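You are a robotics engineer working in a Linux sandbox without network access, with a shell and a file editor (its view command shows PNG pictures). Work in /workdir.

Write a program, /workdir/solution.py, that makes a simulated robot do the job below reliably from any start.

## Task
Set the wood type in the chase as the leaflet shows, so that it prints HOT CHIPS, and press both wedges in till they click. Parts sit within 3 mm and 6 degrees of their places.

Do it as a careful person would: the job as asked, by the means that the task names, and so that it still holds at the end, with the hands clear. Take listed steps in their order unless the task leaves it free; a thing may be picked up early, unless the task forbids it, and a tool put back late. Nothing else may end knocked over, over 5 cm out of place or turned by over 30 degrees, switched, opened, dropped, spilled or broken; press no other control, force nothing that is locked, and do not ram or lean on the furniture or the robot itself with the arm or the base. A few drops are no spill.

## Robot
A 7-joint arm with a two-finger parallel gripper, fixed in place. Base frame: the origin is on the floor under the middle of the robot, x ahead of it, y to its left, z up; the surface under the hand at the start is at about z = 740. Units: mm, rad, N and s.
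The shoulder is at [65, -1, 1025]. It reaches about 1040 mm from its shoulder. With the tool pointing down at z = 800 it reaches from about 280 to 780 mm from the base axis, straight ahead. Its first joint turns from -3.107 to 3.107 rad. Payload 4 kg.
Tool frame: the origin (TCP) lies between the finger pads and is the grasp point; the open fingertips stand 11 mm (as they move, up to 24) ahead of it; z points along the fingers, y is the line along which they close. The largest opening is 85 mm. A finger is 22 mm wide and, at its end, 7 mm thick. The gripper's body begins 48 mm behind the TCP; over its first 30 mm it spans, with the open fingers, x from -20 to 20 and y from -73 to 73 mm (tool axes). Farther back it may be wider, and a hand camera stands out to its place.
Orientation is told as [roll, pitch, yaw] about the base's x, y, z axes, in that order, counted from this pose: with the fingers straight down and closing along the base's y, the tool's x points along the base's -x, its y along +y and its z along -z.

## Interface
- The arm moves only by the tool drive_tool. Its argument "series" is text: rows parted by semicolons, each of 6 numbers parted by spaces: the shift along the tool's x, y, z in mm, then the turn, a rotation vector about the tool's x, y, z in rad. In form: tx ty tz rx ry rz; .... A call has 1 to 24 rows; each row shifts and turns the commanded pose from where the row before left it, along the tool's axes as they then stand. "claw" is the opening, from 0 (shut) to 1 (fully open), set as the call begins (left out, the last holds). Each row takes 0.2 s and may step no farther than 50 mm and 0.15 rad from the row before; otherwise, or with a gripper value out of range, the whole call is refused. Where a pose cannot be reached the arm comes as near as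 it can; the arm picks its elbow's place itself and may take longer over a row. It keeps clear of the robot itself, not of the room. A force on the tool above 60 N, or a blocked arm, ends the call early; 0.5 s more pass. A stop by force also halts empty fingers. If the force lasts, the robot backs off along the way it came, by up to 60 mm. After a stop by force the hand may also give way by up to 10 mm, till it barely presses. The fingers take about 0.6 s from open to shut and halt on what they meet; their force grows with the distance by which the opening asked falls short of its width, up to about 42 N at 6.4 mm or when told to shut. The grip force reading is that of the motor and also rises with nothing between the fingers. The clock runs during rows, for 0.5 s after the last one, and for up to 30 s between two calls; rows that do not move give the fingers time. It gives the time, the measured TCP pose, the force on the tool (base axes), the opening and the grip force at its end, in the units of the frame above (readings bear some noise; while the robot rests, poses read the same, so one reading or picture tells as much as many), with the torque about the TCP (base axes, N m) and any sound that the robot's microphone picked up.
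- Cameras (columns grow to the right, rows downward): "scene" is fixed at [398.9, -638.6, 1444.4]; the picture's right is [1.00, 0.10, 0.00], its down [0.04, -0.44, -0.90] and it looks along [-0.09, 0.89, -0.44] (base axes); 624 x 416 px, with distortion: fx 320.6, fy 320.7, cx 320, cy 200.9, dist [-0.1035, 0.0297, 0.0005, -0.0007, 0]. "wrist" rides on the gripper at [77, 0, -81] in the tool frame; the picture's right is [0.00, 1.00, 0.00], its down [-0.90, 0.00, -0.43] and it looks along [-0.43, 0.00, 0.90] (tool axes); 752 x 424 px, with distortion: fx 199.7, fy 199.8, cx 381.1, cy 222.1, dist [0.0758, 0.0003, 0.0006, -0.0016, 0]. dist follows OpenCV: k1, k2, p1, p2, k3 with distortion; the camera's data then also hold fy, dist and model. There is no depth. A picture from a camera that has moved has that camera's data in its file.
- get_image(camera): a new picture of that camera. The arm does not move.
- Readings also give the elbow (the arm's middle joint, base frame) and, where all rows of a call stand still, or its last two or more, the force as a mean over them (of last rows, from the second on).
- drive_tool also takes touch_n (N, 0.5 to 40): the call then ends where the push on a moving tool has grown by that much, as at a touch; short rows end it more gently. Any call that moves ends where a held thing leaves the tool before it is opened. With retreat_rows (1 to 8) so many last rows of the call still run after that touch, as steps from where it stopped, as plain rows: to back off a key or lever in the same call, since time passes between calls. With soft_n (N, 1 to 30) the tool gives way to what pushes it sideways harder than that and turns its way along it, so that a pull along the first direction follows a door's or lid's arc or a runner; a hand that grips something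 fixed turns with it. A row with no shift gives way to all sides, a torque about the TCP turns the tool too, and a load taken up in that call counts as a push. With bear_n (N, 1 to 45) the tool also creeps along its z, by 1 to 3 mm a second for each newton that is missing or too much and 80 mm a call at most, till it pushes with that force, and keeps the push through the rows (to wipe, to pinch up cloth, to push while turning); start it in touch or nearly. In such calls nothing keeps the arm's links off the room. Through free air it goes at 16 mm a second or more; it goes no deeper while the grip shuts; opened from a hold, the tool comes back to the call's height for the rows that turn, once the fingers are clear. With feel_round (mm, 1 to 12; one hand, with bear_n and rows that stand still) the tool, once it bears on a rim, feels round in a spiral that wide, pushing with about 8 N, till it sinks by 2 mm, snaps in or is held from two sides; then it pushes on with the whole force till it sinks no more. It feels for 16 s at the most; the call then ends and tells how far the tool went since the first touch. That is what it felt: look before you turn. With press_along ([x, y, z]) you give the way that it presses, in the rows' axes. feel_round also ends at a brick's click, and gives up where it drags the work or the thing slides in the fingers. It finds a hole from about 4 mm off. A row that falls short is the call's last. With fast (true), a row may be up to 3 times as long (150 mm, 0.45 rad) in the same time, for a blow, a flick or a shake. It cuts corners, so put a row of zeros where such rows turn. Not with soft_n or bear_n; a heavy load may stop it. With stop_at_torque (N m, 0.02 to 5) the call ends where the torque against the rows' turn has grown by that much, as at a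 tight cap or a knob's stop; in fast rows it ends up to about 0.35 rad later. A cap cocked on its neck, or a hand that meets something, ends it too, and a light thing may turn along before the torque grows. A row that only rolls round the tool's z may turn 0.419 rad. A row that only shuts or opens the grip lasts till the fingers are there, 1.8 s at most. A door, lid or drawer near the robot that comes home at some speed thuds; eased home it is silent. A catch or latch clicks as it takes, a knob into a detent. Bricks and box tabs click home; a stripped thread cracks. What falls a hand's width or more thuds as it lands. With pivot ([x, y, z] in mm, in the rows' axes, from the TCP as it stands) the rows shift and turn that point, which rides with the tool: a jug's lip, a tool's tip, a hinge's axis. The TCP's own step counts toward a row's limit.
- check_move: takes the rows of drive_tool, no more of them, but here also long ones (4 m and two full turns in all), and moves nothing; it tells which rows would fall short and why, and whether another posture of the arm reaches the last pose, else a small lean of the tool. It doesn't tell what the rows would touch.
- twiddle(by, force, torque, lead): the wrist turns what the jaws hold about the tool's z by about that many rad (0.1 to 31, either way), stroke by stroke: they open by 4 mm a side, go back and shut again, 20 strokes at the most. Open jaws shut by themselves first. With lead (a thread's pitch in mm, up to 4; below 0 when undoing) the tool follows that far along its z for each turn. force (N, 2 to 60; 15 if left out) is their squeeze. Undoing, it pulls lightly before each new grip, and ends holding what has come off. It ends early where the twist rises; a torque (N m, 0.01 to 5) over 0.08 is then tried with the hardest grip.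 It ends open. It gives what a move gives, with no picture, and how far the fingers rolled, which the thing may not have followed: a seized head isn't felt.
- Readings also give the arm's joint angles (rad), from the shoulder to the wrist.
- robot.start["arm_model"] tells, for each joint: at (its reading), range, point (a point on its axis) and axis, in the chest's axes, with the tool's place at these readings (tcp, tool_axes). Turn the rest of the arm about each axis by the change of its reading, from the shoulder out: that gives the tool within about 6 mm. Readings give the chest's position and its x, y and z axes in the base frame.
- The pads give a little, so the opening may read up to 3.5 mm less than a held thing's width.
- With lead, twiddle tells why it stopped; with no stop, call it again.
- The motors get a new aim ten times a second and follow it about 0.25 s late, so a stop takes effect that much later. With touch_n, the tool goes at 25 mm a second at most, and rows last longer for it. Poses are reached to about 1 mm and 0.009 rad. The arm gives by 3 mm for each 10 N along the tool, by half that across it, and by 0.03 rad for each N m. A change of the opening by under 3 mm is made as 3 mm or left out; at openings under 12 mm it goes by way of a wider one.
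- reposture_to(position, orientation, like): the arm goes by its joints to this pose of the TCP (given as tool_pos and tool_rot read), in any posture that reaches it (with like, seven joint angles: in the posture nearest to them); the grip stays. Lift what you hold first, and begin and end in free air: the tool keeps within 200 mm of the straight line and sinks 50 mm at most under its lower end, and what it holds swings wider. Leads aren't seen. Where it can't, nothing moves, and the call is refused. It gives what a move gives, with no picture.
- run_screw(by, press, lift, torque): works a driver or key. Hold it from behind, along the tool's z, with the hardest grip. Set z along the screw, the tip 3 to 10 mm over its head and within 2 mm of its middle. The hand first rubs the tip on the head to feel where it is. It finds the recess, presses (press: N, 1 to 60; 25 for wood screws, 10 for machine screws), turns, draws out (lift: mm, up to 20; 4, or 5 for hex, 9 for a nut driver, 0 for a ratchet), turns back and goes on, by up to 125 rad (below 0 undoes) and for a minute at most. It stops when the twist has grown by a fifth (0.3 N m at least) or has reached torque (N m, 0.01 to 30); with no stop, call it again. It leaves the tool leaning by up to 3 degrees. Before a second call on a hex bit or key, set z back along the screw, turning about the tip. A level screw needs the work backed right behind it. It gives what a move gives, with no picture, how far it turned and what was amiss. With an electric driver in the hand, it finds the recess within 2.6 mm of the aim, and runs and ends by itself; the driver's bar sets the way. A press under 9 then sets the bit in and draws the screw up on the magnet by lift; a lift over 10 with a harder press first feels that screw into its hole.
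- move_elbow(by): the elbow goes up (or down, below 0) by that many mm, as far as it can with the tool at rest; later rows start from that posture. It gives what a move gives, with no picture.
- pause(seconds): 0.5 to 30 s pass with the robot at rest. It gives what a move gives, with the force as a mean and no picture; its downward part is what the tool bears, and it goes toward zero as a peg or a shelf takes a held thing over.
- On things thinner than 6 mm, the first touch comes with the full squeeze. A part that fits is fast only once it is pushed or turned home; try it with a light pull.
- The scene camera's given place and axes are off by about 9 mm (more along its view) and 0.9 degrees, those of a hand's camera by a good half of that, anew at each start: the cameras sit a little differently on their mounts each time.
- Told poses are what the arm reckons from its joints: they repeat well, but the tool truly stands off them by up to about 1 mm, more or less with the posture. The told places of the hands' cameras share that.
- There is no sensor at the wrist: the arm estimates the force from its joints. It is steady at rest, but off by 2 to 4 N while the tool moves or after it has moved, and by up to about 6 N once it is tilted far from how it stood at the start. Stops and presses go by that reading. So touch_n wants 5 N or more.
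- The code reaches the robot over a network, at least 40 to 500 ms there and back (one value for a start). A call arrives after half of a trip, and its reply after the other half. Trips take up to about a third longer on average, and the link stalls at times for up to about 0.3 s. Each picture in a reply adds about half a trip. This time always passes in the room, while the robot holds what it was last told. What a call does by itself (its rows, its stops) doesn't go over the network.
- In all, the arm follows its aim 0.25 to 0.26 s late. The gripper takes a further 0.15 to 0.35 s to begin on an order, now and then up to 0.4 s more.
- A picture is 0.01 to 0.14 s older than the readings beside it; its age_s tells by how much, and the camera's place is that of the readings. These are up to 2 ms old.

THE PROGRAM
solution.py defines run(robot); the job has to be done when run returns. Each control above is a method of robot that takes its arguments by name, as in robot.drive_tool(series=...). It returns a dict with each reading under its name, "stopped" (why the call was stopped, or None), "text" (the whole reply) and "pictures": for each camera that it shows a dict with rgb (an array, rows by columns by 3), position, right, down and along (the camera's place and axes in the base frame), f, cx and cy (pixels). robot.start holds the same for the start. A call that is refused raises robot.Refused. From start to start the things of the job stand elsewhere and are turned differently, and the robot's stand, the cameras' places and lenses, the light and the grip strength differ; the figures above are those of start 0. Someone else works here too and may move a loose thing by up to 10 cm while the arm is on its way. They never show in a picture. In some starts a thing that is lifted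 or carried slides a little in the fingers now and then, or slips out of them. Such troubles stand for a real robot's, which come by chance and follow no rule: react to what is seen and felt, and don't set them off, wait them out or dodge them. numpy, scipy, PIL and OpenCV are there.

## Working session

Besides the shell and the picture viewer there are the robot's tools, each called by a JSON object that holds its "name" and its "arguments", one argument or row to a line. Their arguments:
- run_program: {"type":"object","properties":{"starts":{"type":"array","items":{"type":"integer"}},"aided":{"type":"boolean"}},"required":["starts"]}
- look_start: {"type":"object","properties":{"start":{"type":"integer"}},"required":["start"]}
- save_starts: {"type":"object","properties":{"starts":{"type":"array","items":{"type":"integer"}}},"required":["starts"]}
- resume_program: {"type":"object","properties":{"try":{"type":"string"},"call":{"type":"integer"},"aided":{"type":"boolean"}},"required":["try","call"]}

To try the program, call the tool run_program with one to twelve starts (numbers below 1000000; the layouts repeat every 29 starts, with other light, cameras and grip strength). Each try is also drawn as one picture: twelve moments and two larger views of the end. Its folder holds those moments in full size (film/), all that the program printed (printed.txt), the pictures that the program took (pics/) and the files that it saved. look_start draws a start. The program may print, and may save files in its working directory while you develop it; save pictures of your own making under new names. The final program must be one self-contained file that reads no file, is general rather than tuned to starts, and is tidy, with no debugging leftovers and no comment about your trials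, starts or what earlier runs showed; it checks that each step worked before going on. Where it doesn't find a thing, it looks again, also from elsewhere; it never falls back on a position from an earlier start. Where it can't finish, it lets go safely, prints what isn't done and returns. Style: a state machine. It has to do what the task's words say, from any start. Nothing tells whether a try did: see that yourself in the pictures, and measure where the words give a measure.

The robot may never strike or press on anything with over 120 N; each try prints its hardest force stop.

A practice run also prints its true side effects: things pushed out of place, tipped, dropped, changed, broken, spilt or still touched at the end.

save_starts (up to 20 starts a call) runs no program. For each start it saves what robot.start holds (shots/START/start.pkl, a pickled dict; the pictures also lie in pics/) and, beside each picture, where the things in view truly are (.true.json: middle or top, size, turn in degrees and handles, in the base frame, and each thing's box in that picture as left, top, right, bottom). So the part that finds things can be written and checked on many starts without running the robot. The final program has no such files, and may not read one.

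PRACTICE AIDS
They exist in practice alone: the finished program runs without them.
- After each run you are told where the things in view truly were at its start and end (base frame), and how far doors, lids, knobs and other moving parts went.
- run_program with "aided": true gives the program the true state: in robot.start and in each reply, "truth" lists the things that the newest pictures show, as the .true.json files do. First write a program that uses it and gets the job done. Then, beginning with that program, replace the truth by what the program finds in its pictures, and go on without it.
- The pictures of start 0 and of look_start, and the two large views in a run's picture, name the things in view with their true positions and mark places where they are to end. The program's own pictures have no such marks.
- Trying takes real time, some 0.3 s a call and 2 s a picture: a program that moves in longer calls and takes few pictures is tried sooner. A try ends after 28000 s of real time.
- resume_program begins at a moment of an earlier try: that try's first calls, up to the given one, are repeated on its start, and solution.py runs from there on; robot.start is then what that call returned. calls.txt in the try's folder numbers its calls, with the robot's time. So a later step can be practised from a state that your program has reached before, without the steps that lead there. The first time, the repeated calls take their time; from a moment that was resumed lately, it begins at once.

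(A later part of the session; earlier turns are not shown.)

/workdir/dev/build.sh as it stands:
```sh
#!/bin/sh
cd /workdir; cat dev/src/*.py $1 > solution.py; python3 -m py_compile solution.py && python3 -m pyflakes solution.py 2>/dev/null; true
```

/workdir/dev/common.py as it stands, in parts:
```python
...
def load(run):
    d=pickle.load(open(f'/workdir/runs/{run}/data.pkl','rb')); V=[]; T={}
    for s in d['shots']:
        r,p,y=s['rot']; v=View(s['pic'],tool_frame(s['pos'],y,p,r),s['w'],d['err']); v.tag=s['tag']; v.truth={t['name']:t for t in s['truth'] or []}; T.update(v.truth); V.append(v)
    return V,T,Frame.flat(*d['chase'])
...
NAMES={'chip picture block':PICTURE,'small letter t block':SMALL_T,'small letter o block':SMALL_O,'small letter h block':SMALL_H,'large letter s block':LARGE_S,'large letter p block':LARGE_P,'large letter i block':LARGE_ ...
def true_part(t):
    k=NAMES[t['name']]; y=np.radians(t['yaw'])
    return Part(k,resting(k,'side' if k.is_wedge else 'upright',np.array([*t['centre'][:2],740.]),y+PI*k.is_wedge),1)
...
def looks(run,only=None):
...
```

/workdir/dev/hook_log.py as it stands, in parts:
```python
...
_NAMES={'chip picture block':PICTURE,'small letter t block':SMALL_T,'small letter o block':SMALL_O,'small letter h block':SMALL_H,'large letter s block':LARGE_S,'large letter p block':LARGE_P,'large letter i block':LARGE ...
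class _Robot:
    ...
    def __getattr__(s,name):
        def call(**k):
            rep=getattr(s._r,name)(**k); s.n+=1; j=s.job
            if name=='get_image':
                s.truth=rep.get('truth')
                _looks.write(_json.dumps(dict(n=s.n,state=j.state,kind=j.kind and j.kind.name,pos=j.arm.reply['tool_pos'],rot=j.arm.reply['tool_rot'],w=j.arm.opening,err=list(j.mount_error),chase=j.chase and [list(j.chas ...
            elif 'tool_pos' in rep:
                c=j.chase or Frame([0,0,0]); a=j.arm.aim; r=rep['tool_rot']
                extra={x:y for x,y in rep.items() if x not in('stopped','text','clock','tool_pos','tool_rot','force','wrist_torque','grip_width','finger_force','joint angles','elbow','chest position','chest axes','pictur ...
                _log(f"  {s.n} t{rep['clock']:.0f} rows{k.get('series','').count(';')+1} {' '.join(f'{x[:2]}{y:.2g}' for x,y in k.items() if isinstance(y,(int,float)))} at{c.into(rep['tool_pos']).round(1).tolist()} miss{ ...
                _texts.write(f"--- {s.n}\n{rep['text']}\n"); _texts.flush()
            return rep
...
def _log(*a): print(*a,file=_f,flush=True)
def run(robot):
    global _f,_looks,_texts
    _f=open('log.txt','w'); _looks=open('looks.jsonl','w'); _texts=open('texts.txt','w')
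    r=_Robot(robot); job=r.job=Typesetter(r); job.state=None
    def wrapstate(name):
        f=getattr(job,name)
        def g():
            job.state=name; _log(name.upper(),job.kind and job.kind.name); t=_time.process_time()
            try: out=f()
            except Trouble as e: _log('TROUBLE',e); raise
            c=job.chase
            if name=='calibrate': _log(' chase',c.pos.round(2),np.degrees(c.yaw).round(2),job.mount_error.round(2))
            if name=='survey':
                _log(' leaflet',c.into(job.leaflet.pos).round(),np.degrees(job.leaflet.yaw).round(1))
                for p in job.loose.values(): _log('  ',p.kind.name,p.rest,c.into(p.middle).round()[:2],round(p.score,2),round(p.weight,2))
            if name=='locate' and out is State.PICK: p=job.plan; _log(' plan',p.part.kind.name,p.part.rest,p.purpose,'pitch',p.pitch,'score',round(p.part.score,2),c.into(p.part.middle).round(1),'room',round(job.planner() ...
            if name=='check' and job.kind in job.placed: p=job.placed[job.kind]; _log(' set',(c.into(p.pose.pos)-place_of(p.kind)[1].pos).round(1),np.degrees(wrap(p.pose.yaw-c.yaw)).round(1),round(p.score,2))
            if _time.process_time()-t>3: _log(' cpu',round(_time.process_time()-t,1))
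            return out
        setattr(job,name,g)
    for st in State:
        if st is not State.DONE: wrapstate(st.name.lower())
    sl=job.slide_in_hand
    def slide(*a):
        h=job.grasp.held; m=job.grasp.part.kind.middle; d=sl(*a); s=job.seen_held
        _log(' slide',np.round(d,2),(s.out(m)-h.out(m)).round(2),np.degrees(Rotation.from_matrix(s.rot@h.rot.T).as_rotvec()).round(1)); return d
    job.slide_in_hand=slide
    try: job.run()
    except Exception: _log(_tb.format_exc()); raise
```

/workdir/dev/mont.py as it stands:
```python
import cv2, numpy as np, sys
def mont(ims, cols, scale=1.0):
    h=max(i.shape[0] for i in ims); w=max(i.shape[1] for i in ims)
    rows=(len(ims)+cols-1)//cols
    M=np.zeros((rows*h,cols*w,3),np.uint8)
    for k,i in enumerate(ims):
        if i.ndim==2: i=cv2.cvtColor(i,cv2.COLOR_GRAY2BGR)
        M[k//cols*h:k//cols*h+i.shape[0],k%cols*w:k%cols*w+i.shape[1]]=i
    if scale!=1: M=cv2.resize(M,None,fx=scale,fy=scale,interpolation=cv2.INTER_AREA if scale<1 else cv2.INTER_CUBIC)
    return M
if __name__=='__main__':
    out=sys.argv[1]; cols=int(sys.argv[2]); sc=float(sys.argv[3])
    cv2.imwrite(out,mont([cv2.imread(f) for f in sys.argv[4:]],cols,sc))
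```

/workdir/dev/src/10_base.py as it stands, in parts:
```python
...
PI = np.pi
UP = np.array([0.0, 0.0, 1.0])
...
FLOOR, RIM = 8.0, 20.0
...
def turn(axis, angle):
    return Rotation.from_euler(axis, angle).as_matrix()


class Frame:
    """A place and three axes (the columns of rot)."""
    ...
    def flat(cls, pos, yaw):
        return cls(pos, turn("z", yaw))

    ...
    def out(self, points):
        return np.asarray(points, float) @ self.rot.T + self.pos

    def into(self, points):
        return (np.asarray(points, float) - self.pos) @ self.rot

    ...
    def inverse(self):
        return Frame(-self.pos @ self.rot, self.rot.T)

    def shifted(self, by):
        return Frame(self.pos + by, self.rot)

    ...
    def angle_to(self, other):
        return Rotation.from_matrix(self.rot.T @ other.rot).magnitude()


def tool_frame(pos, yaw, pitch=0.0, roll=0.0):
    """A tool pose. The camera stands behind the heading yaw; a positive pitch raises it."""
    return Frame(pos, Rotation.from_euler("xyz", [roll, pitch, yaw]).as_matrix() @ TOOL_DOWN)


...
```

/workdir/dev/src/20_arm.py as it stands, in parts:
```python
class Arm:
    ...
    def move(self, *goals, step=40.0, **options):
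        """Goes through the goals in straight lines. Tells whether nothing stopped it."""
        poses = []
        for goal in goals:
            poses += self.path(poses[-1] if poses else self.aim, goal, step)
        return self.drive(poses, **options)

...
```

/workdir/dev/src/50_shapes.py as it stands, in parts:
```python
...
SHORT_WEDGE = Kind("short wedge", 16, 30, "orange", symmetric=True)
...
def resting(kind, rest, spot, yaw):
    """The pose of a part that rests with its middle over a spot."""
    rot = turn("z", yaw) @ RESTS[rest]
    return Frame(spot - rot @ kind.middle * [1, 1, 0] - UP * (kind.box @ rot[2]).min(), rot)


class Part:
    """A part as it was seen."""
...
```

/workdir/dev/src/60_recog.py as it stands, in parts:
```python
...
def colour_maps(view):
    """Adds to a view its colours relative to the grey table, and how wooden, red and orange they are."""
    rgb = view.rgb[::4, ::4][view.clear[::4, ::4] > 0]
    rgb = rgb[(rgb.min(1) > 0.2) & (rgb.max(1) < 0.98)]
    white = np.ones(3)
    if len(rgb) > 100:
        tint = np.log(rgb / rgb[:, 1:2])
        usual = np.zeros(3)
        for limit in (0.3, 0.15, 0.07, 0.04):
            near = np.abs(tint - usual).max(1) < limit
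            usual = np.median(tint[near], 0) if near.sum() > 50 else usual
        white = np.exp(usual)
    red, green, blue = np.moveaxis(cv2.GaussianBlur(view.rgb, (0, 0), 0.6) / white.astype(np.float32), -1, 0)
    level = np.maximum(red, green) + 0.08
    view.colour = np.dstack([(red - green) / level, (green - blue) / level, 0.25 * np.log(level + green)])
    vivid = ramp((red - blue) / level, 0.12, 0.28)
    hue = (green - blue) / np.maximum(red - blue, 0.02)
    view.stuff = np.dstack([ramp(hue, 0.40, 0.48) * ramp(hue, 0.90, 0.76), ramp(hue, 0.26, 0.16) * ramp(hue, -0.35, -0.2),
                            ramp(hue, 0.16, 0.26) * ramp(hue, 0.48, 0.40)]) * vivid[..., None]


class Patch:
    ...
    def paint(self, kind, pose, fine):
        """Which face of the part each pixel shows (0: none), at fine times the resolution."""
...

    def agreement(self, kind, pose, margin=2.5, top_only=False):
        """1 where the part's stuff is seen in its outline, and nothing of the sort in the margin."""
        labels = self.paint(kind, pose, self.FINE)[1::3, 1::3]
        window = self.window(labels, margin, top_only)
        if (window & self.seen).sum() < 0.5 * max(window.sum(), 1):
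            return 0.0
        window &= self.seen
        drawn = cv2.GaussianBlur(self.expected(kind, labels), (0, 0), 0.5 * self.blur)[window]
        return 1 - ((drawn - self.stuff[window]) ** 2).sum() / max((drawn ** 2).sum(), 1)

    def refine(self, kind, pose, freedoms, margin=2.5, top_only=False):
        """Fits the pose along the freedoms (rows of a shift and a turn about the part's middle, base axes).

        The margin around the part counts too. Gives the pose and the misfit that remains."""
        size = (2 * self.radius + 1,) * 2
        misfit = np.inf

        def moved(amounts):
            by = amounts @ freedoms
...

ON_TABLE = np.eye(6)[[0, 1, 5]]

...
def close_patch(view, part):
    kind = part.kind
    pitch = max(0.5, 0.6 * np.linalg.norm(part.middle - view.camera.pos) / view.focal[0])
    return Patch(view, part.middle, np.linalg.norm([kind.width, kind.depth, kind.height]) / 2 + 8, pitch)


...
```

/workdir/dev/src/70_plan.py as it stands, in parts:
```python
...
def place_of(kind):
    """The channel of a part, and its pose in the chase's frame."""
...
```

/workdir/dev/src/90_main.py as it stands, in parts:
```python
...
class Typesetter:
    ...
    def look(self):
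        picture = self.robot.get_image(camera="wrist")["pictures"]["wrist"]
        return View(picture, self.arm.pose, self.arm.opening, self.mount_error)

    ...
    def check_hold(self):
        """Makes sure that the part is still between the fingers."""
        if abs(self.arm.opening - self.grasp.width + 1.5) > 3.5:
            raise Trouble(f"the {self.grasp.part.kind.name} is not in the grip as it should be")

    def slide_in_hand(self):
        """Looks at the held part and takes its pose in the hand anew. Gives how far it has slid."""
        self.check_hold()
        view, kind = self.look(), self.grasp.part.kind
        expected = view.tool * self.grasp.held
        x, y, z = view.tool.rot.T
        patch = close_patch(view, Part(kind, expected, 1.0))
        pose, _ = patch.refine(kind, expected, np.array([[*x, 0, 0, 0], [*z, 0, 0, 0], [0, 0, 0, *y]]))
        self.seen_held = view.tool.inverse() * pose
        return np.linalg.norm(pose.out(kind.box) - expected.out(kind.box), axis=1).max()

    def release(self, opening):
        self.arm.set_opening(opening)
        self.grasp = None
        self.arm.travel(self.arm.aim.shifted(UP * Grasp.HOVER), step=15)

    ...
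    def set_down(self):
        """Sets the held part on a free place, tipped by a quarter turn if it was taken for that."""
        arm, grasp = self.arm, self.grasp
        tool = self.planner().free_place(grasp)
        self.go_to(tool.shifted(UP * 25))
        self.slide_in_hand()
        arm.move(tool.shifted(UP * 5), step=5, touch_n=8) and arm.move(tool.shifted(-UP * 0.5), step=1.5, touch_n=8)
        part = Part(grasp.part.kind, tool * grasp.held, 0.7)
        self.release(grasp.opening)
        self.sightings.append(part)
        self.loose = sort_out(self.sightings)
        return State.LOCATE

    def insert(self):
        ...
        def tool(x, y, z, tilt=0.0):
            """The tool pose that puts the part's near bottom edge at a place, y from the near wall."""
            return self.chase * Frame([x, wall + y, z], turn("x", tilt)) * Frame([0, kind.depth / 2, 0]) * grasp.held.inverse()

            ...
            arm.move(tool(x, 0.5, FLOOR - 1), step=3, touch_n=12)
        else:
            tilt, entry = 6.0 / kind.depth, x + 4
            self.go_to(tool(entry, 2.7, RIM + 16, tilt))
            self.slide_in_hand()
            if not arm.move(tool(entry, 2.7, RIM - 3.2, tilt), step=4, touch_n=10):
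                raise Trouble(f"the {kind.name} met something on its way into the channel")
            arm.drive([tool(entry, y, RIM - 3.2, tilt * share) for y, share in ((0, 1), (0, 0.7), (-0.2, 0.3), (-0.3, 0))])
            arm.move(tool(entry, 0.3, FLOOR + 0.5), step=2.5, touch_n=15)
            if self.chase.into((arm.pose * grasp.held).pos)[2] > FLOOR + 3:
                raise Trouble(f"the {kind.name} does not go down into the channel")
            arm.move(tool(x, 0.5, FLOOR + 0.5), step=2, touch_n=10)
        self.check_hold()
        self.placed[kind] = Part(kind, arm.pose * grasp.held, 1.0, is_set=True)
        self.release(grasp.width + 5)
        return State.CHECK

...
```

View /workdir/dev/m1.png

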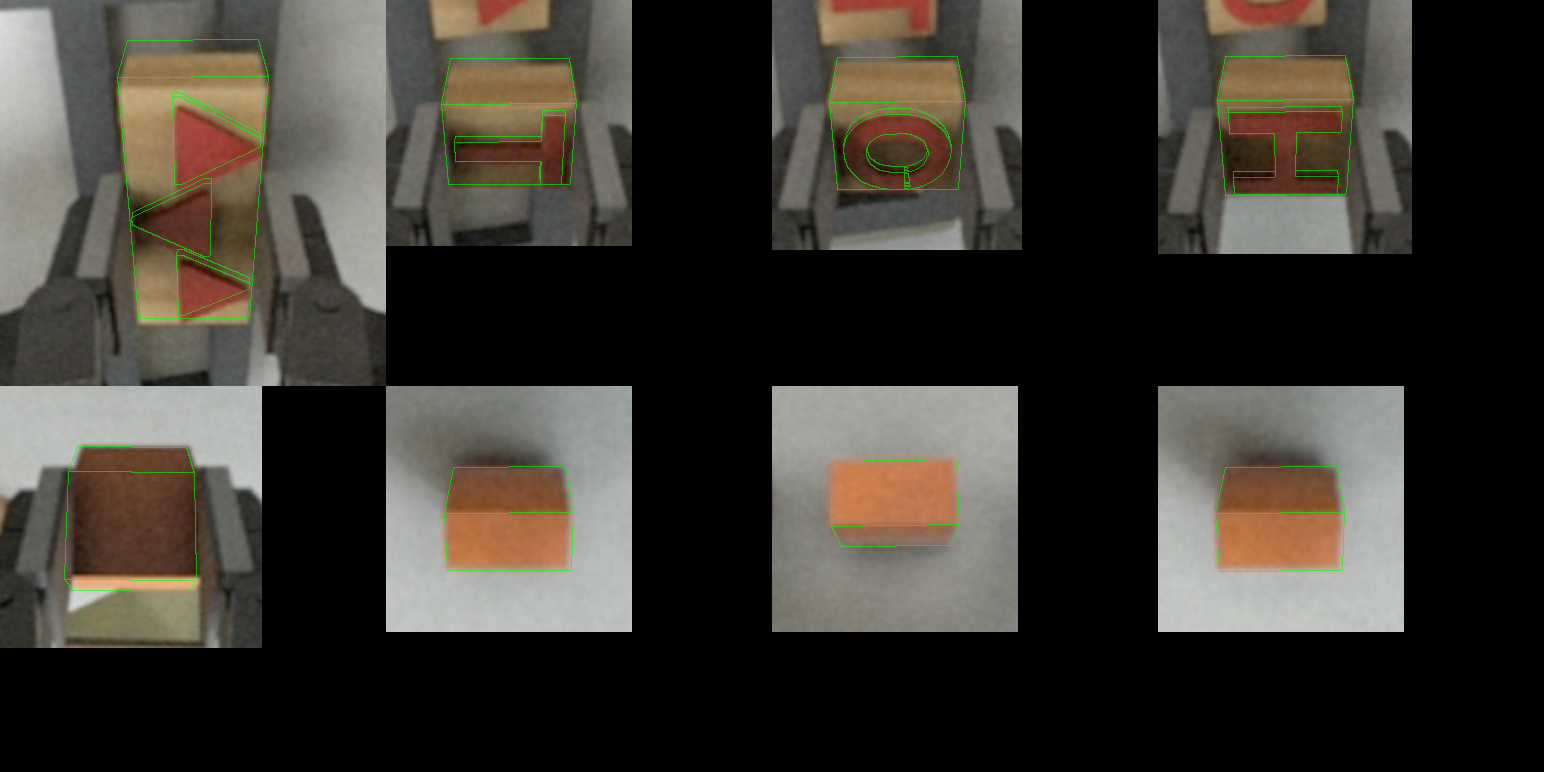

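```bash
cd /workdir/dev; cp src/60_recog.py old_recog.py; python3 - <<'E'
p='src/60_recog.py'; s=open(p).read()
i=s.index('    def refine'); j=s.index('ON_TABLE =')
s=s[:i]+'''    def face_colours(self, labels, reach):
        """For each face its colour about each pixel, as the picture shows it within reach (mm), in light or shade."""
        size = self.seen.shape
        fields = np.zeros((13, *size, 3), np.float32)
        fields[:] = self.colour[self.seen & (labels[1::3, 1::3] > 0)].mean(0)
        for label in np.unique(labels):
            cover = cv2.resize((labels == label).astype(np.float32), size, interpolation=cv2.INTER_AREA)
            weight = (cv2.GaussianBlur(cover, (0, 0), self.blur) ** 4 * self.seen)[..., None]
            both = np.dstack([self.colour * weight, weight])
            usual = both[..., :3].sum((0, 1)) / (weight.sum() + 1e-9)
            box = (2 * int(reach / self.pitch) + 1,) * 2
            both = cv2.blur(cv2.blur(both, box), box)
            fields[label] = (both[..., :3] + 0.003 * usual) / (both[..., 3:] + 0.003)
        return fields.reshape(-1, 3)

    def refine(self, kind, pose, freedoms, margin=2.5, top_only=False, doubt=None):
        """Fits the pose along the freedoms (rows of a shift and a turn about the part's middle, base axes).

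        The margin around the part counts too. Gives the pose and the misfit that remains."""
        size = self.seen.shape
        pixel = np.arange(self.seen.size).reshape(size).repeat(self.FINE, 0).repeat(self.FINE, 1)
        misfit = np.inf

        def moved(amounts):
            by = amounts @ freedoms
            rot = Rotation.from_rotvec(by[3:] / 20).as_matrix()
            middle = pose.out(kind.middle)
            return Frame(middle + by[:3] + rot @ (pose.pos - middle), rot @ pose.rot)

        def draw(labels):
            fine = colours.take(labels.astype(np.int32) * self.seen.size + pixel, 0)
            return cv2.GaussianBlur(cv2.resize(fine, size, interpolation=cv2.INTER_AREA), (0, 0), blur)[window]

        for extra, reach in ((1.5, 25), (1.5, 12), (0.8, 8), (0.8, 5), (0, 4), (0, 4), (0, 4)):
            blur = np.hypot(self.blur, extra / self.pitch)
            picture = cv2.GaussianBlur(self.colour, (0, 0), extra / self.pitch) if extra else self.colour
            labels = self.paint(kind, pose, self.FINE)
            window = self.window(labels[1::3, 1::3], margin + extra * (margin > 0), top_only) & self.seen
            if (window & (labels[1::3, 1::3] > 0)).sum() < 30:
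                break
            colours = self.face_colours(labels, reach)
            drawn = draw(labels)
            miss = picture[window] - drawn
            weight = 1 / np.sqrt(1 + (miss ** 2).sum(1, keepdims=True) / 0.1 ** 2)
            misfit = ((miss * weight) ** 2).mean()
            slopes = np.array([((draw(self.paint(kind, moved(step), self.FINE))
                                 - draw(self.paint(kind, moved(-step), self.FINE))) * weight).ravel()
                               for step in 0.5 * np.eye(len(freedoms))])
            normal = slopes @ slopes.T + 1e-3 * np.eye(len(freedoms))
            pose = moved(np.clip(1.4 * np.linalg.solve(normal, slopes @ (miss * weight).ravel()), -2, 2))
        return pose, misfit


'''+s[j:]
s=s.replace("""    view.colour = np.dstack([(red - green) / level, (green - blue) / level, 0.25 * np.log(level + green)])
""","""    view.colour = np.dstack([red - green, green - blue, 0.35 * green])
""")
open(p,'w').write(s)
E
cat > t14.py <<'E'
from common import *
if len(sys.argv)>1: exec(open('old_recog.py').read())
V,T=looks('008',lambda s:s['state'] in('insert','check','set_down','locate'))
rng=np.random.default_rng(0); t0=time.time()
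for v in V:
    if v.held:
        k,h=v.held; e=v.tool*h; t=v.truth.get(k); x,y,z=v.tool.rot.T; out=[]
        for d in ([0,0],[3,0],[0,3],[-2,-2]):
            st=e.shifted(x*d[0]+z*d[1]); p,m=close_patch(v,Part(k,e,1)).refine(k,st,np.array([[*x,0,0,0],[*z,0,0,0],[0,0,0,*y]]))
            out.append(np.r_[((p.out(k.middle)-e.out(k.middle))@v.tool.rot)[[0,2]],np.degrees(Rotation.from_matrix(p.rot@e.rot.T).as_rotvec()@y)].round(1).tolist())
        print(v.n,k.name,((np.array(t['centre'])+[.8,-1.2,-.4]-e.out(k.middle))@v.tool.rot).round(1)[[0,2]],out)
    elif v.state=='check':
        k=v.kind; t=v.truth[k]; e=Frame.flat([t['centre'][0]+.8,t['centre'][1]-1.2,748.15],np.radians(t['yaw'])); out=[]
        for d in (0,2.5,-2.5):
            p,m=close_patch(v,Part(k,e,1)).refine(k,e.shifted(v.chase.rot[:,0]*d),ON_TABLE,1.0,True); out.append((v.chase.into(p.pos)-place_of(k)[1].pos).round(1)[:2].tolist())
        print(v.n,'check',(v.chase.into(e.pos)-place_of(k)[1].pos).round(1)[:2],out)
    elif v.kind is SHORT_WEDGE and v.n>115 and v.n<128:
        t=v.truth[v.kind];k=v.kind; out=[]
        for r in ('upright','head'):
            e=resting(k,r,np.array([*t['centre'][:2],740.])+[.8,-1.2,0],np.radians(t['yaw'])); P=close_patch(v,Part(k,e,1)); p,m=P.refine(k,e,ON_TABLE); out.append((r,round(m*1e5,1),(p.pos-e.pos).round(1)[:2].tolist(),round(P.agreement(k,p),2)))
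        print(out)
print(time.time()-t0)
for run in ('007_start3','007_start6','007_start11'):
    V,T,ch=load(run); E=[]; D=[]
    for v in V:
        if v.tag in NAMES:
            tp=true_part(v.truth[v.tag]); k=tp.kind; P=close_patch(v,tp); p,m=P.refine(k,tp.pose.shifted([*rng.normal(0,1.2,2),0]),ON_TABLE); E.append([*(p.out(k.middle)-tp.middle)[:2],np.degrees(p.angle_to(tp.pose))])
            if k.is_wedge:
                D.append([round(m/P.refine(k,Frame(tp.middle+turn('z',a)@(p.pos-p.out(k.middle)),turn('z',a)@p.rot),ON_TABLE)[1],2) for a in ((PI/2,PI,-PI/2) if k is SHORT_WEDGE else (PI,))])
    E=np.array(E); print(run,E.mean(0).round(2),E.std(0).round(2),D)
E
python3 t14.py; echo OLD; python3 t14.py old | tail -7
```

```text
50 picture block [-2.1  0.5] [[-2.9, -0.2, -0.0], [2.7, -2.9, -6.6], [-3.2, 0.3, -0.2], [-3.0, 0.1, -0.1]]
57 check [ 1.9 -0.4] [[2.8, -0.0], [2.8, -0.0], [2.8, 0.0]]
66 small T [-0.6 -0.4] [[-2.0, 0.6, -3.3], [-1.2, -0.0, -7.4], [-2.0, 0.6, -3.3], [-4.4, 3.8, 6.2]]
73 check [ 4.1 -0.4] [[4.1, 0.0], [4.1, 0.0], [4.1, 0.0]]
82 small O [-0.2  0.3] [[-1.7, 0.3, -0.3], [-1.7, 0.3, -0.8], [-2.1, 0.8, -0.7], [-1.8, 0.4, -0.6]]
89 check [0.7 0.3] [[1.0, -0.2], [1.0, -0.2], [1.0, -0.2]]
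98 small H [-0.2 -0.1] [[-2.4, 2.1, 0.6], [-2.2, 1.7, 0.6], [-1.9, 1.4, 0.8], [-1.6, 1.0, 0.8]]
105 check [ 0.9 -0.4] [[0.4, -0.3], [0.5, -0.3], [0.5, -0.3]]
116 short wedge [ 1.2 -0.6] [[-0.1, 0.5, -2.4], [13.9, -11.9, -4.4], [0.0, 0.3, -2.7], [6.1, -9.9, -1.5]]
[('upright', np.float32(9.9), [0.1, 0.3], np.float32(0.95)), ('head', np.float32(16.5), [-3.1, 2.0], np.float32(0.91))]
[('upright', np.float32(10.2), [0.1, 0.3], np.float32(0.95)), ('head', np.float32(22.2), [2.7, -0.6], np.float32(0.89))]
[('upright', np.float32(11.2), [0.5, 0.2], np.float32(0.96)), ('head', np.float32(17.4), [-2.8, 2.0], np.float32(0.93))]
5.136037826538086
007_start3 [1.45 1.06 0.24] [0.24 0.3  0.17] [[np.float32(0.21), np.float32(0.55), np.float32(0.2)], [np.float32(0.16), np.float32(0.45), np.float32(0.19)], [np.float32(0.65)], [np.float32(0.63)]]
007_start6 [1.09 0.38 0.29] [0.36 0.5  0.17] [[np.float32(0.16), np.float32(0.5), np.float32(0.19)], [np.float32(0.2), np.float32(0.57), np.float32(0.24)], [np.float32(0.47)], [np.float32(0.58)]]
007_start11 [-1.85 -0.35  0.24] [0.41 0.48 0.2 ] [[np.float32(0.65)], [np.float32(0.71)]]
OLD
[('upright', np.float32(58.6), [0.4, 0.3], np.float32(0.95)), ('head', np.float32(57.1), [-2.7, 1.9], np.float32(0.91))]
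[('upright', np.float32(37.5), [0.1, 0.5], np.float32(0.94)), ('head', np.float32(41.3), [2.6, -0.5], np.float32(0.89))]
[('upright', np.float32(65.3), [0.6, 0.3], np.float32(0.95)), ('head', np.float32(61.5), [-2.4, 1.9], np.float32(0.93))]
5.627068758010864
007_start3 [1.52 1.06 0.26] [0.3  0.31 0.19] [[np.float32(0.29), np.float32(0.64), np.float32(0.27)], [np.float32(0.39), np.float32(0.67), np.float32(0.37)], [np.float32(0.81)], [np.float32(0.85)]]
007_start6 [1.11 0.42 0.26] [0.39 0.51 0.2 ] [[np.float32(0.26), np.float32(0.52), np.float32(0.27)], [np.float32(0.21), np.float32(0.67), np.float32(0.27)], [np.float32(0.59)], [np.float32(0.82)]]
007_start11 [-1.84 -0.3   0.34] [0.38 0.49 0.2 ] [[np.float32(0.85)], [np.float32(0.85)]]
```

```bash
cd /workdir/runs/008_start14; awk '/^--- (69|70|71)$/{f=1} /^--- 72/{f=0} f' texts.txt | cut -c1-260; cat texts.txt | grep -v "^clock\|^tool_\|^force\|^wrist\|^grip\|^finger\|^joint\|^elbow\|^chest\|^---\|^mean" | sed 's/[0-9.]\+/N/g' | sort | uniq -c | sort -rn | head
```

```text
--- 69
clock: 124.3
tool_pos: [351.4, 470.9, 787.8]
tool_rot: [0.0, 0.0, -0.787]
force: [-0.9, -5.2, 4.4]
wrist_torque: [0.33, 0.06, 0.18]
grip_width: 30.1
finger_force: 32.9
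joint angles: [0.691, 0.949, -0.611, 1.417, 0.604, 0.967, 0.902]
elbow: [325.9, 212.0, 1273.1]
joints allow a turn about the tool's z of: [5.061, -2.443]
chest position: [-0.2, -0.1, 1024.8]
chest axes: [[1.0, 0.0, 0.0001], [0.0, 1.0, 0.0001], [-0.0001, -0.0001, 1.0]]
--- 70
clock: 125.5
tool_pos: [350.1, 472.1, 787.6]
tool_rot: [-0.001, -0.005, -0.787]
force: [-0.5, -5.5, 4.9]
wrist_torque: [-0.08, -0.15, 0.18]
grip_width: 30.1
finger_force: 32.9
joint angles: [0.7, 0.949, -0.607, 1.412, 0.604, 0.972, 0.897]
elbow: [324.8, 214.0, 1272.0]
joints allow a turn about the tool's z of: [5.061, -2.443]
chest position: [-0.2, -0.2, 1024.8]
chest axes: [[1.0, 0.0, 0.0001], [0.0, 1.0, 0.0002], [-0.0001, -0.0002, 1.0]]
--- 71
clock: 127.0
tool_pos: [350.1, 472.1, 787.7]
tool_rot: [-0.001, -0.005, -0.787]
force: [-0.5, -0.9, -1.6]
mean force: [-0.5, -0.9, -1.49]
wrist_torque: [-0.03, -0.15, 0.15]
grip_width: 34.7
finger_force: 0.2
joint angles: [0.698, 0.949, -0.607, 1.414, 0.604, 0.972, 0.897]
elbow: [324.0, 213.9, 1272.9]
joints allow a turn about the tool's z of: [5.061, -2.443]
chest position: [-0.1, 0.0, 1024.8]
chest axes: [[1.0, 0.0, 0.0], [0.0, 1.0, 0.0], [0.0, 0.0, 1.0]]
```

```bash
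cd /workdir/dev; python3 - <<'E'
p='src/60_recog.py'; s=open(p).read()
s=s.replace(", top_only=False, doubt=None):",", top_only=False):")
open(p,'w').write(s)
p='src/90_main.py'; s=open(p).read()
i=s.index('    def slide_in_hand'); j=s.index('    def release')
s=s[:i]+'''    def look_at_held(self):
        """Takes the held part's pose in the hand anew from a picture. Gives how far it has slid."""
        self.check_hold()
        view, kind = self.look(), self.grasp.part.kind
        expected = view.tool * self.grasp.held
        across = view.tool.rot[:, 1]
        along = np.cross(across, UP)
        patch = close_patch(view, Part(kind, expected, 1.0))
        pose, _ = patch.refine(kind, expected, np.array([[*along, 0, 0, 0], [0, 0, 0, *across]]))
        self.seen_held = view.tool.inverse() * pose
        self.grasp.held = view.tool.inverse() * expected.shifted(pose.out(kind.middle) - expected.out(kind.middle))
        return np.linalg.norm(pose.out(kind.box) - expected.out(kind.box), axis=1).max()

'''+s[j:]
s=s.replace("self.slide_in_hand()","self.look_at_held()")
s=s.replace("""            arm.move(tool(entry, 0.3, FLOOR + 0.5), step=2.5, touch_n=15)
            if self.chase.into((arm.pose * grasp.held).pos)[2] > FLOOR + 3:""","""            arm.move(tool(entry, 0.5, FLOOR + 1.8), step=2.5, touch_n=15)
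            if self.chase.into((arm.pose * grasp.held).pos)[2] > FLOOR + 6:""")
s=s.replace("arm.move(tool(x, 0.5, FLOOR + 0.5), step=2, touch_n=10)","arm.move(tool(x, 0.5, FLOOR + 1.2), step=2, touch_n=10)")
open(p,'w').write(s)
p='hook_log.py'; s=open(p).read()
s=s.replace("job.slide_in_hand","job.look_at_held")
s=s.replace("""                _log(f"  {s.n} t{""","""                tr=''
                kk=j.grasp.part.kind if j.grasp else j.kind
                for t in rep.get('truth') or []:
                    if _NAMES.get(t['name']) is kk and j.state in('pick','insert','set_down','press','adjust','recover'):
                        r0=rep['tool_rot']; tf=tool_frame(rep['tool_pos'],r0[2],r0[1],r0[0])
                        tr=f" T{((np.array(t['centre'])-(tf*j.grasp.held).out(kk.middle))@c.rot if j.grasp else c.into(t['centre'])).round(1).tolist()}/{t['tilt']}"
                _log(f"  {s.n} t{""")
s=s.replace("{rep['stopped'] or ''} {extra","{tr} {rep['stopped'] or ''} {extra")
s=s.replace(" j{np.round(rep['joint angles'],1)[[2,4,5,6]].tolist()}"," j{np.round(rep['joint angles'],1)[[5,6]].tolist()}")
open(p,'w').write(s)
E
./build.sh dev/hook_log.py
```

```text
(no output)
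```

{"name": "run_program", "arguments": {
  "starts": [14],
  "aided": true
}}

```text
start 14: the program ran to its end; ended at 293 s after 191 calls; force stops 0; side effects: none; picture: runs/009_start14/film.png
truly, at the start (base frame, mm): chip picture block middle [64.0, 457.0, 752.0], turned 145.0 degrees; small letter t block middle [247.0, 342.0, 752.0], turned -132.0 degrees; small letter o block middle [198.0, 658.0, 752.0], turned 93.0 degrees; small letter h block middle [305.0, 300.0, 752.0], turned 109.0 degrees; large letter s block middle [156.0, 477.0, 752.0], turned -178.0 degrees; large letter p block middle [111.0, 605.0, 752.0], turned 155.0 degrees; large letter i block middle [462.0, 322.0, 752.0], turned 1.0 degrees; large letter h block middle [301.0, 615.0, 752.0], turned 97.0 degrees; large letter c block middle [272.0, 225.0, 752.0], turned 101.0 degrees; short wedge middle [234.0, 584.0, 748.0], turned 24.0 degrees; long wedge middle [495.0, 236.0, 748.0], turned 121.0 degrees; proof card middle [673.0, 398.0, 741.0], turned -52.0 degrees
truly, at the end (base frame, mm): chip picture block middle [313.0, 509.0, 760.0], turned -45.0 degrees; small letter t block middle [347.0, 475.0, 760.0], turned -45.0 degrees; small letter o block middle [364.0, 458.0, 760.0], turned 135.0 degrees; small letter h block middle [383.0, 439.0, 760.0], turned 135.0 degrees; large letter s block middle [262.0, 486.0, 760.0], turned 135.0 degrees; large letter p block middle [284.0, 465.0, 760.0], turned -45.0 degrees; large letter i block middle [301.0, 447.0, 760.0], turned -45.0 degrees; large letter h block middle [295.0, 513.0, 783.0], turned 118.0 degrees; large letter c block middle [272.0, 225.0, 752.0], turned 101.0 degrees; short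 wedge middle [400.0, 422.0, 765.0], turned -45.0 degrees; long wedge middle [495.0, 236.0, 748.0], turned 121.0 degrees; title type leaflet middle [502.0, 637.0, 873.0], turned -41.0 degrees; tube lid middle [37.0, 730.0, 748.0], turned -45.0 degrees; proof card middle [673.0, 398.0, 741.0], turned -52.0 degrees
INSERT: the arm was stopped on its way (stopped in row 6: the held thing left the tool; the commanded pose is now the measured one)
Not done: large H, large C, long wedge
```

```bash
cd /workdir/runs/009*; grep "slide\| set\|TROUBLE\|plan" log.txt | cut -c1-110; sed -n '/^INSERT short/,/^CHOOSE/p;/^INSERT small T/,/^CHOOSE/p' log.txt | cut -c1-220
```

```text
 plan picture block upright insert pitch 0.0 score 0.79 [-188.6 -182.6   11.4] room 8.0
 slide 3.26 [-3.24  0.    0.  ] [-0.  -0.1  0. ]
 set [ 1.6 -0.3  0. ] -0.0 0.8
 plan small T upright insert pitch 0.0 score 0.76 [  22.6 -135.6   11.4] room 8.0
 slide 2.33 [-1.89  0.    0.01] [ 0. -2.  0.]
 set [-0.5 -0.3  0. ] -0.5 0.65
 plan small O upright insert pitch 0.0 score 0.74 [-234.8   53.6   11.4] room 8.0
 slide 1.31 [-1.3 -0.  -0. ] [ 0.  0. -0.]
 set [-0.2 -0.3  0. ] 0.8 0.62
 plan small H upright insert pitch 0.0 score 0.7 [  93.3 -124.2   11.4] room 8.0
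 slide 0.94 [-0.91 -0.   -0.  ] [-0.  -0.1 -0. ]
 set [-1.2 -0.5  0. ] -0.1 0.61
 plan short wedge side tip pitch 0.95 score 0.95 [-156.8   26.8    8. ] room 8.0
 slide 1.27 [ 0.41 -0.   -0.29] [-0.  -2.4 -0. ]
 plan short wedge upright insert pitch 0.0 score 0.96 [   1.  -139.9   17. ] room 8.0
 slide 0.84 [-0.28 -0.    0.  ] [-0.   1.8 -0. ]
 set [-1.5 -0.3  0. ] 0.1 1.0
 plan large S upright insert pitch 0.0 score 0.93 [-137.7 -103.1   11.4] room 8.0
 slide 0.27 [-0.27 -0.    0.  ] [-0. -0.  0.]
 set [1.3 0.3 0. ] 0.6 0.82
 plan large P upright insert pitch 0.0 score 0.87 [-259.9  -44.    11.4] room 8.0
 slide 4.53 [-4.39  0.    0.01] [ 0.  -0.7  0. ]
 set [-0.3 -0.1  0. ] -0.3 0.73
 plan large I upright insert pitch 0.0 score 0.85 [189.4   2.5  11.4] room 8.0
 slide 2.04 [-1.33 -0.    0.  ] [-0.  -3.2 -0. ]
 set [-1.3 -0.6  0. ] 0.2 0.46
 plan large H upright insert pitch 0.0 score 0.81 [-131.4   96.2   11.4] room 8.0
TROUBLE the arm was stopped on its way (stopped in row 6: the held thing left the tool; the commanded pose is 
INSERT small T
  63 t105 rows3  at[22.8,-135.8,88.3] miss[0.2,-0.2,0.2] rpy[-0.2,-0.2,-87.6] F[-2.0,0.5,-2.9] w30.1 j[0.6,-0.4]  T[-0.1,1.3,-0.2]/1  
  64 t109 rows15  at[4.1,24.8,89.8] miss[0.7,0.3,-0.4] rpy[11.5,-0.3,-0.2] F[-1.1,-1.8,-2.9] w30.1 j[0.7,0.8]  T[-0.5,-0.0,-0.2]/13  
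  65 t109 rows1  at[3.7,24.4,76.0] miss[0.4,-0.1,-0.2] rpy[11.5,-0.4,-0.2] F[-0.5,-1.3,-1.0] w30.1 j[0.7,0.7]  T[-0.2,0.3,-0.4]/13  
 slide 2.33 [-1.89  0.    0.01] [ 0. -2.  0.]
  67 t111 rows5 to10 at[1.8,25.1,56.8] miss[0.4,0.6,-0.2] rpy[11.3,-0.1,0.1] F[-0.5,-1.8,-0.6] w30.1 j[0.7,0.7]  T[-2.9,-0.3,-0.2]/12  
  68 t112 rows4  at[1.9,30.1,54.0] miss[0.5,0.7,-0.8] rpy[-0.3,-0.1,0.2] F[0.4,-0.6,0.5] w30.1 j[1.0,0.9]  T[-3.0,0.1,0.1]/1  
  69 t114 rows3 to15 at[1.5,30.1,47.7] miss[0.0,-0.1,-0.1] rpy[-0.3,-0.1,0.2] F[-0.0,-3.5,0.8] w30.1 j[1.0,0.9]  T[-2.6,0.1,0.4]/1  
  70 t115 rows3 to10 at[-1.9,30.0,46.7] miss[0.6,-0.2,-0.5] rpy[-0.3,-0.2,0.2] F[2.5,-2.7,0.8] w30.1 j[1.0,0.9]  T[-2.1,0.2,0.4]/1  
  71 t116 rows1 cl0.41 at[-2.3,31.2,46.8] miss[0.3,1.0,-0.4] rpy[-0.3,-0.2,0.2] F[1.2,-0.9,-0.9] w34.7 j[1.0,0.9]  T[-1.7,-1.0,-0.7]/0  
  72 t117 rows3  at[-2.5,31.1,89.7] miss[0.1,0.9,0.5] rpy[-0.2,-0.2,0.2] F[1.1,0.8,-1.2] w34.7 j[1.1,0.9]  T[-1.7,30.0,19.5]/0  
CHECK small T
 set [-0.5 -0.3  0. ] -0.5 0.65
CHOOSE small T
INSERT short wedge
  126 t197 rows2  at[1.2,-140.0,94.6] miss[0.2,-0.1,0.6] rpy[0.0,0.0,-160.4] F[2.0,0.7,-2.7] w30.1 j[0.7,-1.8]  T[-1.1,-0.4,-0.1]/0  
  127 t199 rows7  at[75.4,30.1,93.4] miss[0.5,0.0,-0.6] rpy[0.2,0.0,179.8] F[-1.5,-1.9,-1.2] w30.1 j[1.0,-1.8]  T[-1.9,-0.2,-0.9]/1  
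  128 t200 rows1  at[75.4,29.8,82.0] miss[0.5,-0.2,0.0] rpy[0.1,0.0,180.0] F[2.4,0.4,1.3] w30.1 j[0.9,-1.8]  T[-1.9,0.1,-0.5]/1  
 slide 0.84 [-0.28 -0.    0.  ] [-0.   1.8 -0. ]
  130 t203 rows11 to12 at[75.1,30.1,53.2] miss[-0.1,0.0,2.2] rpy[0.1,0.0,180.0] F[1.4,-1.3,4.1] w30.1 j[0.9,-1.8]  T[-1.4,-0.2,-0.7]/1  
  131 t205 rows1 cl0.41 at[75.1,29.9,53.2] miss[-0.0,-0.2,2.2] rpy[0.2,0.0,180.0] F[1.6,-0.5,0.5] w34.7 j[0.9,-1.8]  T[-1.4,0.0,-0.7]/0  
  132 t206 rows3  at[74.6,30.1,93.5] miss[-0.5,0.0,0.5] rpy[0.1,0.0,180.0] F[3.0,0.9,-2.1] w34.7 j[1.0,-1.8]  T[73.2,29.9,25.5]/0  
CHECK short wedge
 set [-1.5 -0.3  0. ] 0.1 1.0
PRESS short wedge
  134 t208 rows2 cl0 at[74.7,30.3,86.3] miss[0.0,0.2,-0.4] rpy[0.1,0.0,180.0] F[1.0,-0.0,1.7] w0.0 j[0.9,-1.8]  T[73.2,29.9,25.5]/0  
  135 t212 rows18 to35 at[74.6,30.6,65.2] miss[-0.1,0.5,13.5] rpy[0.0,0.0,179.8] F[2.8,-7.1,22.5] w0.0 j[0.9,-1.8]  T[73.2,29.9,24.5]/1  {'heard': 'snap'}
  136 t213 rows5  at[74.0,29.6,97.7] miss[-0.7,-0.5,1.0] rpy[0.1,0.0,180.0] F[-0.7,0.1,-1.6] w0.0 j[1.0,-1.8]  T[73.2,29.9,24.5]/0  
CHOOSE short wedge
```

```bash
cd /workdir/runs/009*; sed -n '/^PICK picture/,/slide/p;/^PICK large P/,/slide/p;/^PICK large H/,$p' log.txt | cut -c1-170; grep -B3 -A3 -i "snap" texts.txt | cut -c1-200; grep cpu log.txt | tr '\n' ' '; grep -A12 "^--- 191" texts.txt | cut -c1-200
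```

```text
PICK picture block
  43 t74 rows2 cl0.46 at[-188.3,-183.1,67.1] miss[0.3,-0.5,-0.5] rpy[0.1,-0.1,-170.5] F[0.0,0.1,-1.2] w39.2 j[0.7,-2.1]  T[-189.6,-182.3,11.5]/0  
  44 t76 rows6 to10 at[-188.3,-182.8,37.1] miss[0.3,-0.3,-0.5] rpy[0.1,0.0,-170.5] F[-0.0,-2.0,-0.1] w39.2 j[0.6,-2.0]  T[-189.6,-182.3,11.5]/0  
  45 t78 rows1 cl0 at[-188.4,-182.8,37.4] miss[0.2,-0.2,-0.2] rpy[0.1,0.0,-170.1] F[2.0,1.1,-1.2] w30.1 j[0.6,-2.0]  T[-190.3,-183.0,11.5]/0  
INSERT picture block
  46 t78 rows2  at[-188.7,-182.8,87.8] miss[-0.1,-0.3,0.4] rpy[0.0,-0.1,-170.1] F[1.6,-0.9,-0.6] w30.1 j[0.8,-2.1]  T[-1.4,-0.2,-0.3]/0  
  47 t84 rows24  at[-43.7,24.7,88.9] miss[0.2,0.2,-0.7] rpy[11.7,0.0,-0.1] F[-0.4,-1.0,-3.1] w30.1 j[0.8,0.7]  T[0.7,0.2,0.0]/12  
  48 t85 rows1  at[-43.7,24.9,89.6] miss[0.1,0.4,-0.0] rpy[11.8,0.0,0.5] F[-1.4,-3.9,-3.7] w30.1 j[0.8,0.7]  T[0.8,-0.1,0.3]/12  
  49 t85 rows1  at[-44.0,23.8,75.6] miss[-0.1,-0.7,-0.0] rpy[11.8,0.0,0.5] F[1.5,-0.9,-1.3] w30.1 j[0.7,0.7]  T[1.1,-0.4,0.3]/12  
 slide 3.26 [-3.24  0.    0.  ] [-0.  -0.1  0. ]
PICK large P
  155 t240 rows3 cl0.65 at[-260.0,-44.0,65.9] miss[-0.1,0.0,0.3] rpy[0.0,0.2,-160.7] F[0.8,0.1,-0.1] w54.7 j[1.1,-2.1]  T[-260.7,-44.3,11.5]/0  
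  156 t242 rows7 to10 at[-259.9,-43.7,35.6] miss[0.0,0.3,0.0] rpy[0.0,0.2,-160.7] F[1.8,0.1,0.2] w54.7 j[1.0,-2.1]  T[-260.7,-44.3,11.5]/0  
  157 t244 rows1 cl0 at[-260.1,-43.8,35.5] miss[-0.2,0.2,-0.1] rpy[0.0,-0.2,-160.6] F[2.3,-1.2,-1.9] w46.1 j[1.0,-2.1]  T[-262.1,-44.3,11.5]/0  
INSERT large P
  158 t244 rows2  at[-259.6,-43.5,85.7] miss[0.2,0.5,0.2] rpy[0.1,-0.2,-160.7] F[0.7,-0.6,-3.8] w46.1 j[1.1,-2.1]  T[-2.6,-0.8,-0.1]/0  
  159 t250 rows23  at[-33.7,-23.8,88.2] miss[-0.1,1.0,0.0] rpy[7.3,-0.1,-0.3] F[-1.1,0.1,-2.1] w46.1 j[0.9,0.5]  T[2.2,-0.1,0.2]/7  
  160 t250 rows1  at[-33.0,-24.3,74.0] miss[0.5,0.5,-0.2] rpy[7.3,-0.1,0.2] F[0.7,-0.7,-1.1] w46.1 j[0.9,0.5]  T[1.6,0.4,-0.6]/7  
 slide 4.53 [-4.39  0.    0.01] [ 0.  -0.7  0. ]
PICK large H
  187 t286 rows3 cl0.65 at[-131.5,96.5,65.9] miss[-0.0,0.3,0.3] rpy[-0.2,-0.1,-37.9] F[-1.1,-0.6,0.9] w54.7 j[1.3,0.2]  T[-133.1,96.8,11.5]/0  
  188 t288 rows7 to10 at[-131.5,96.6,36.0] miss[-0.0,0.5,0.4] rpy[-0.2,-0.1,-37.9] F[1.9,-0.1,-0.5] w54.7 j[1.3,0.2]  T[-133.1,96.8,11.5]/0  
  189 t289 rows1 cl0 at[-131.1,96.5,36.0] miss[0.3,0.4,0.4] rpy[-0.2,-0.1,-37.9] F[1.6,-1.0,-0.9] w46.1 j[1.3,0.2]  T[-132.4,97.5,11.5]/0  
INSERT large H
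  190 t291 rows3  at[-131.7,96.3,86.9] miss[-0.3,0.2,0.8] rpy[-0.1,0.0,-37.8] F[0.3,-1.4,-2.7] w46.1 j[1.4,0.2]  T[-1.3,0.5,-0.8]/0  
  191 t292 rows8  at[-31.2,4.4,87.8] miss[-49.9,29.1,-0.9] rpy[4.9,-0.2,-12.7] F[-0.7,-1.7,-2.1] w0.0 j[1.0,0.4]  T[-34.6,13.9,-20.8]/7 stopped in row 6: the held thing l
TROUBLE the arm was stopped on its way (stopped in row 6: the held thing left the tool; the commanded pose is now the measured one)
RECOVER large H
GIVE_UP large H
joints allow a turn about the tool's z of: [2.094, -5.585]
chest position: [-0.5, -0.4, 1024.8]
chest axes: [[1.0, 0.0, 0.0004], [0.0, 1.0, 0.0005], [-0.0004, -0.0005, 1.0]]
heard: snap
--- 136
clock: 213.3
tool_pos: [400.4, 421.3, 838.2]
 cpu 22.2 --- 191
clock: 292.5
tool_pos: [308.0, 477.6, 828.3]
tool_rot: [0.085, -0.003, -1.004]
force: [-1.7, -0.7, -2.1]
wrist_torque: [0.15, -0.18, 0.06]
grip_width: 0.0
finger_force: 26.0
joint angles: [0.63, 0.923, -0.901, 1.538, 0.883, 1.045, 0.365]
elbow: [332.8, 190.0, 1282.0]
joints allow a turn about the tool's z of: [4.887, -2.967]
chest position: [-0.1, 0.0, 1024.8]
chest axes: [[1.0, -0.0001, 0.0], [0.0001, 1.0, 0.0], [0.0, 0.0, 1.0]]
```

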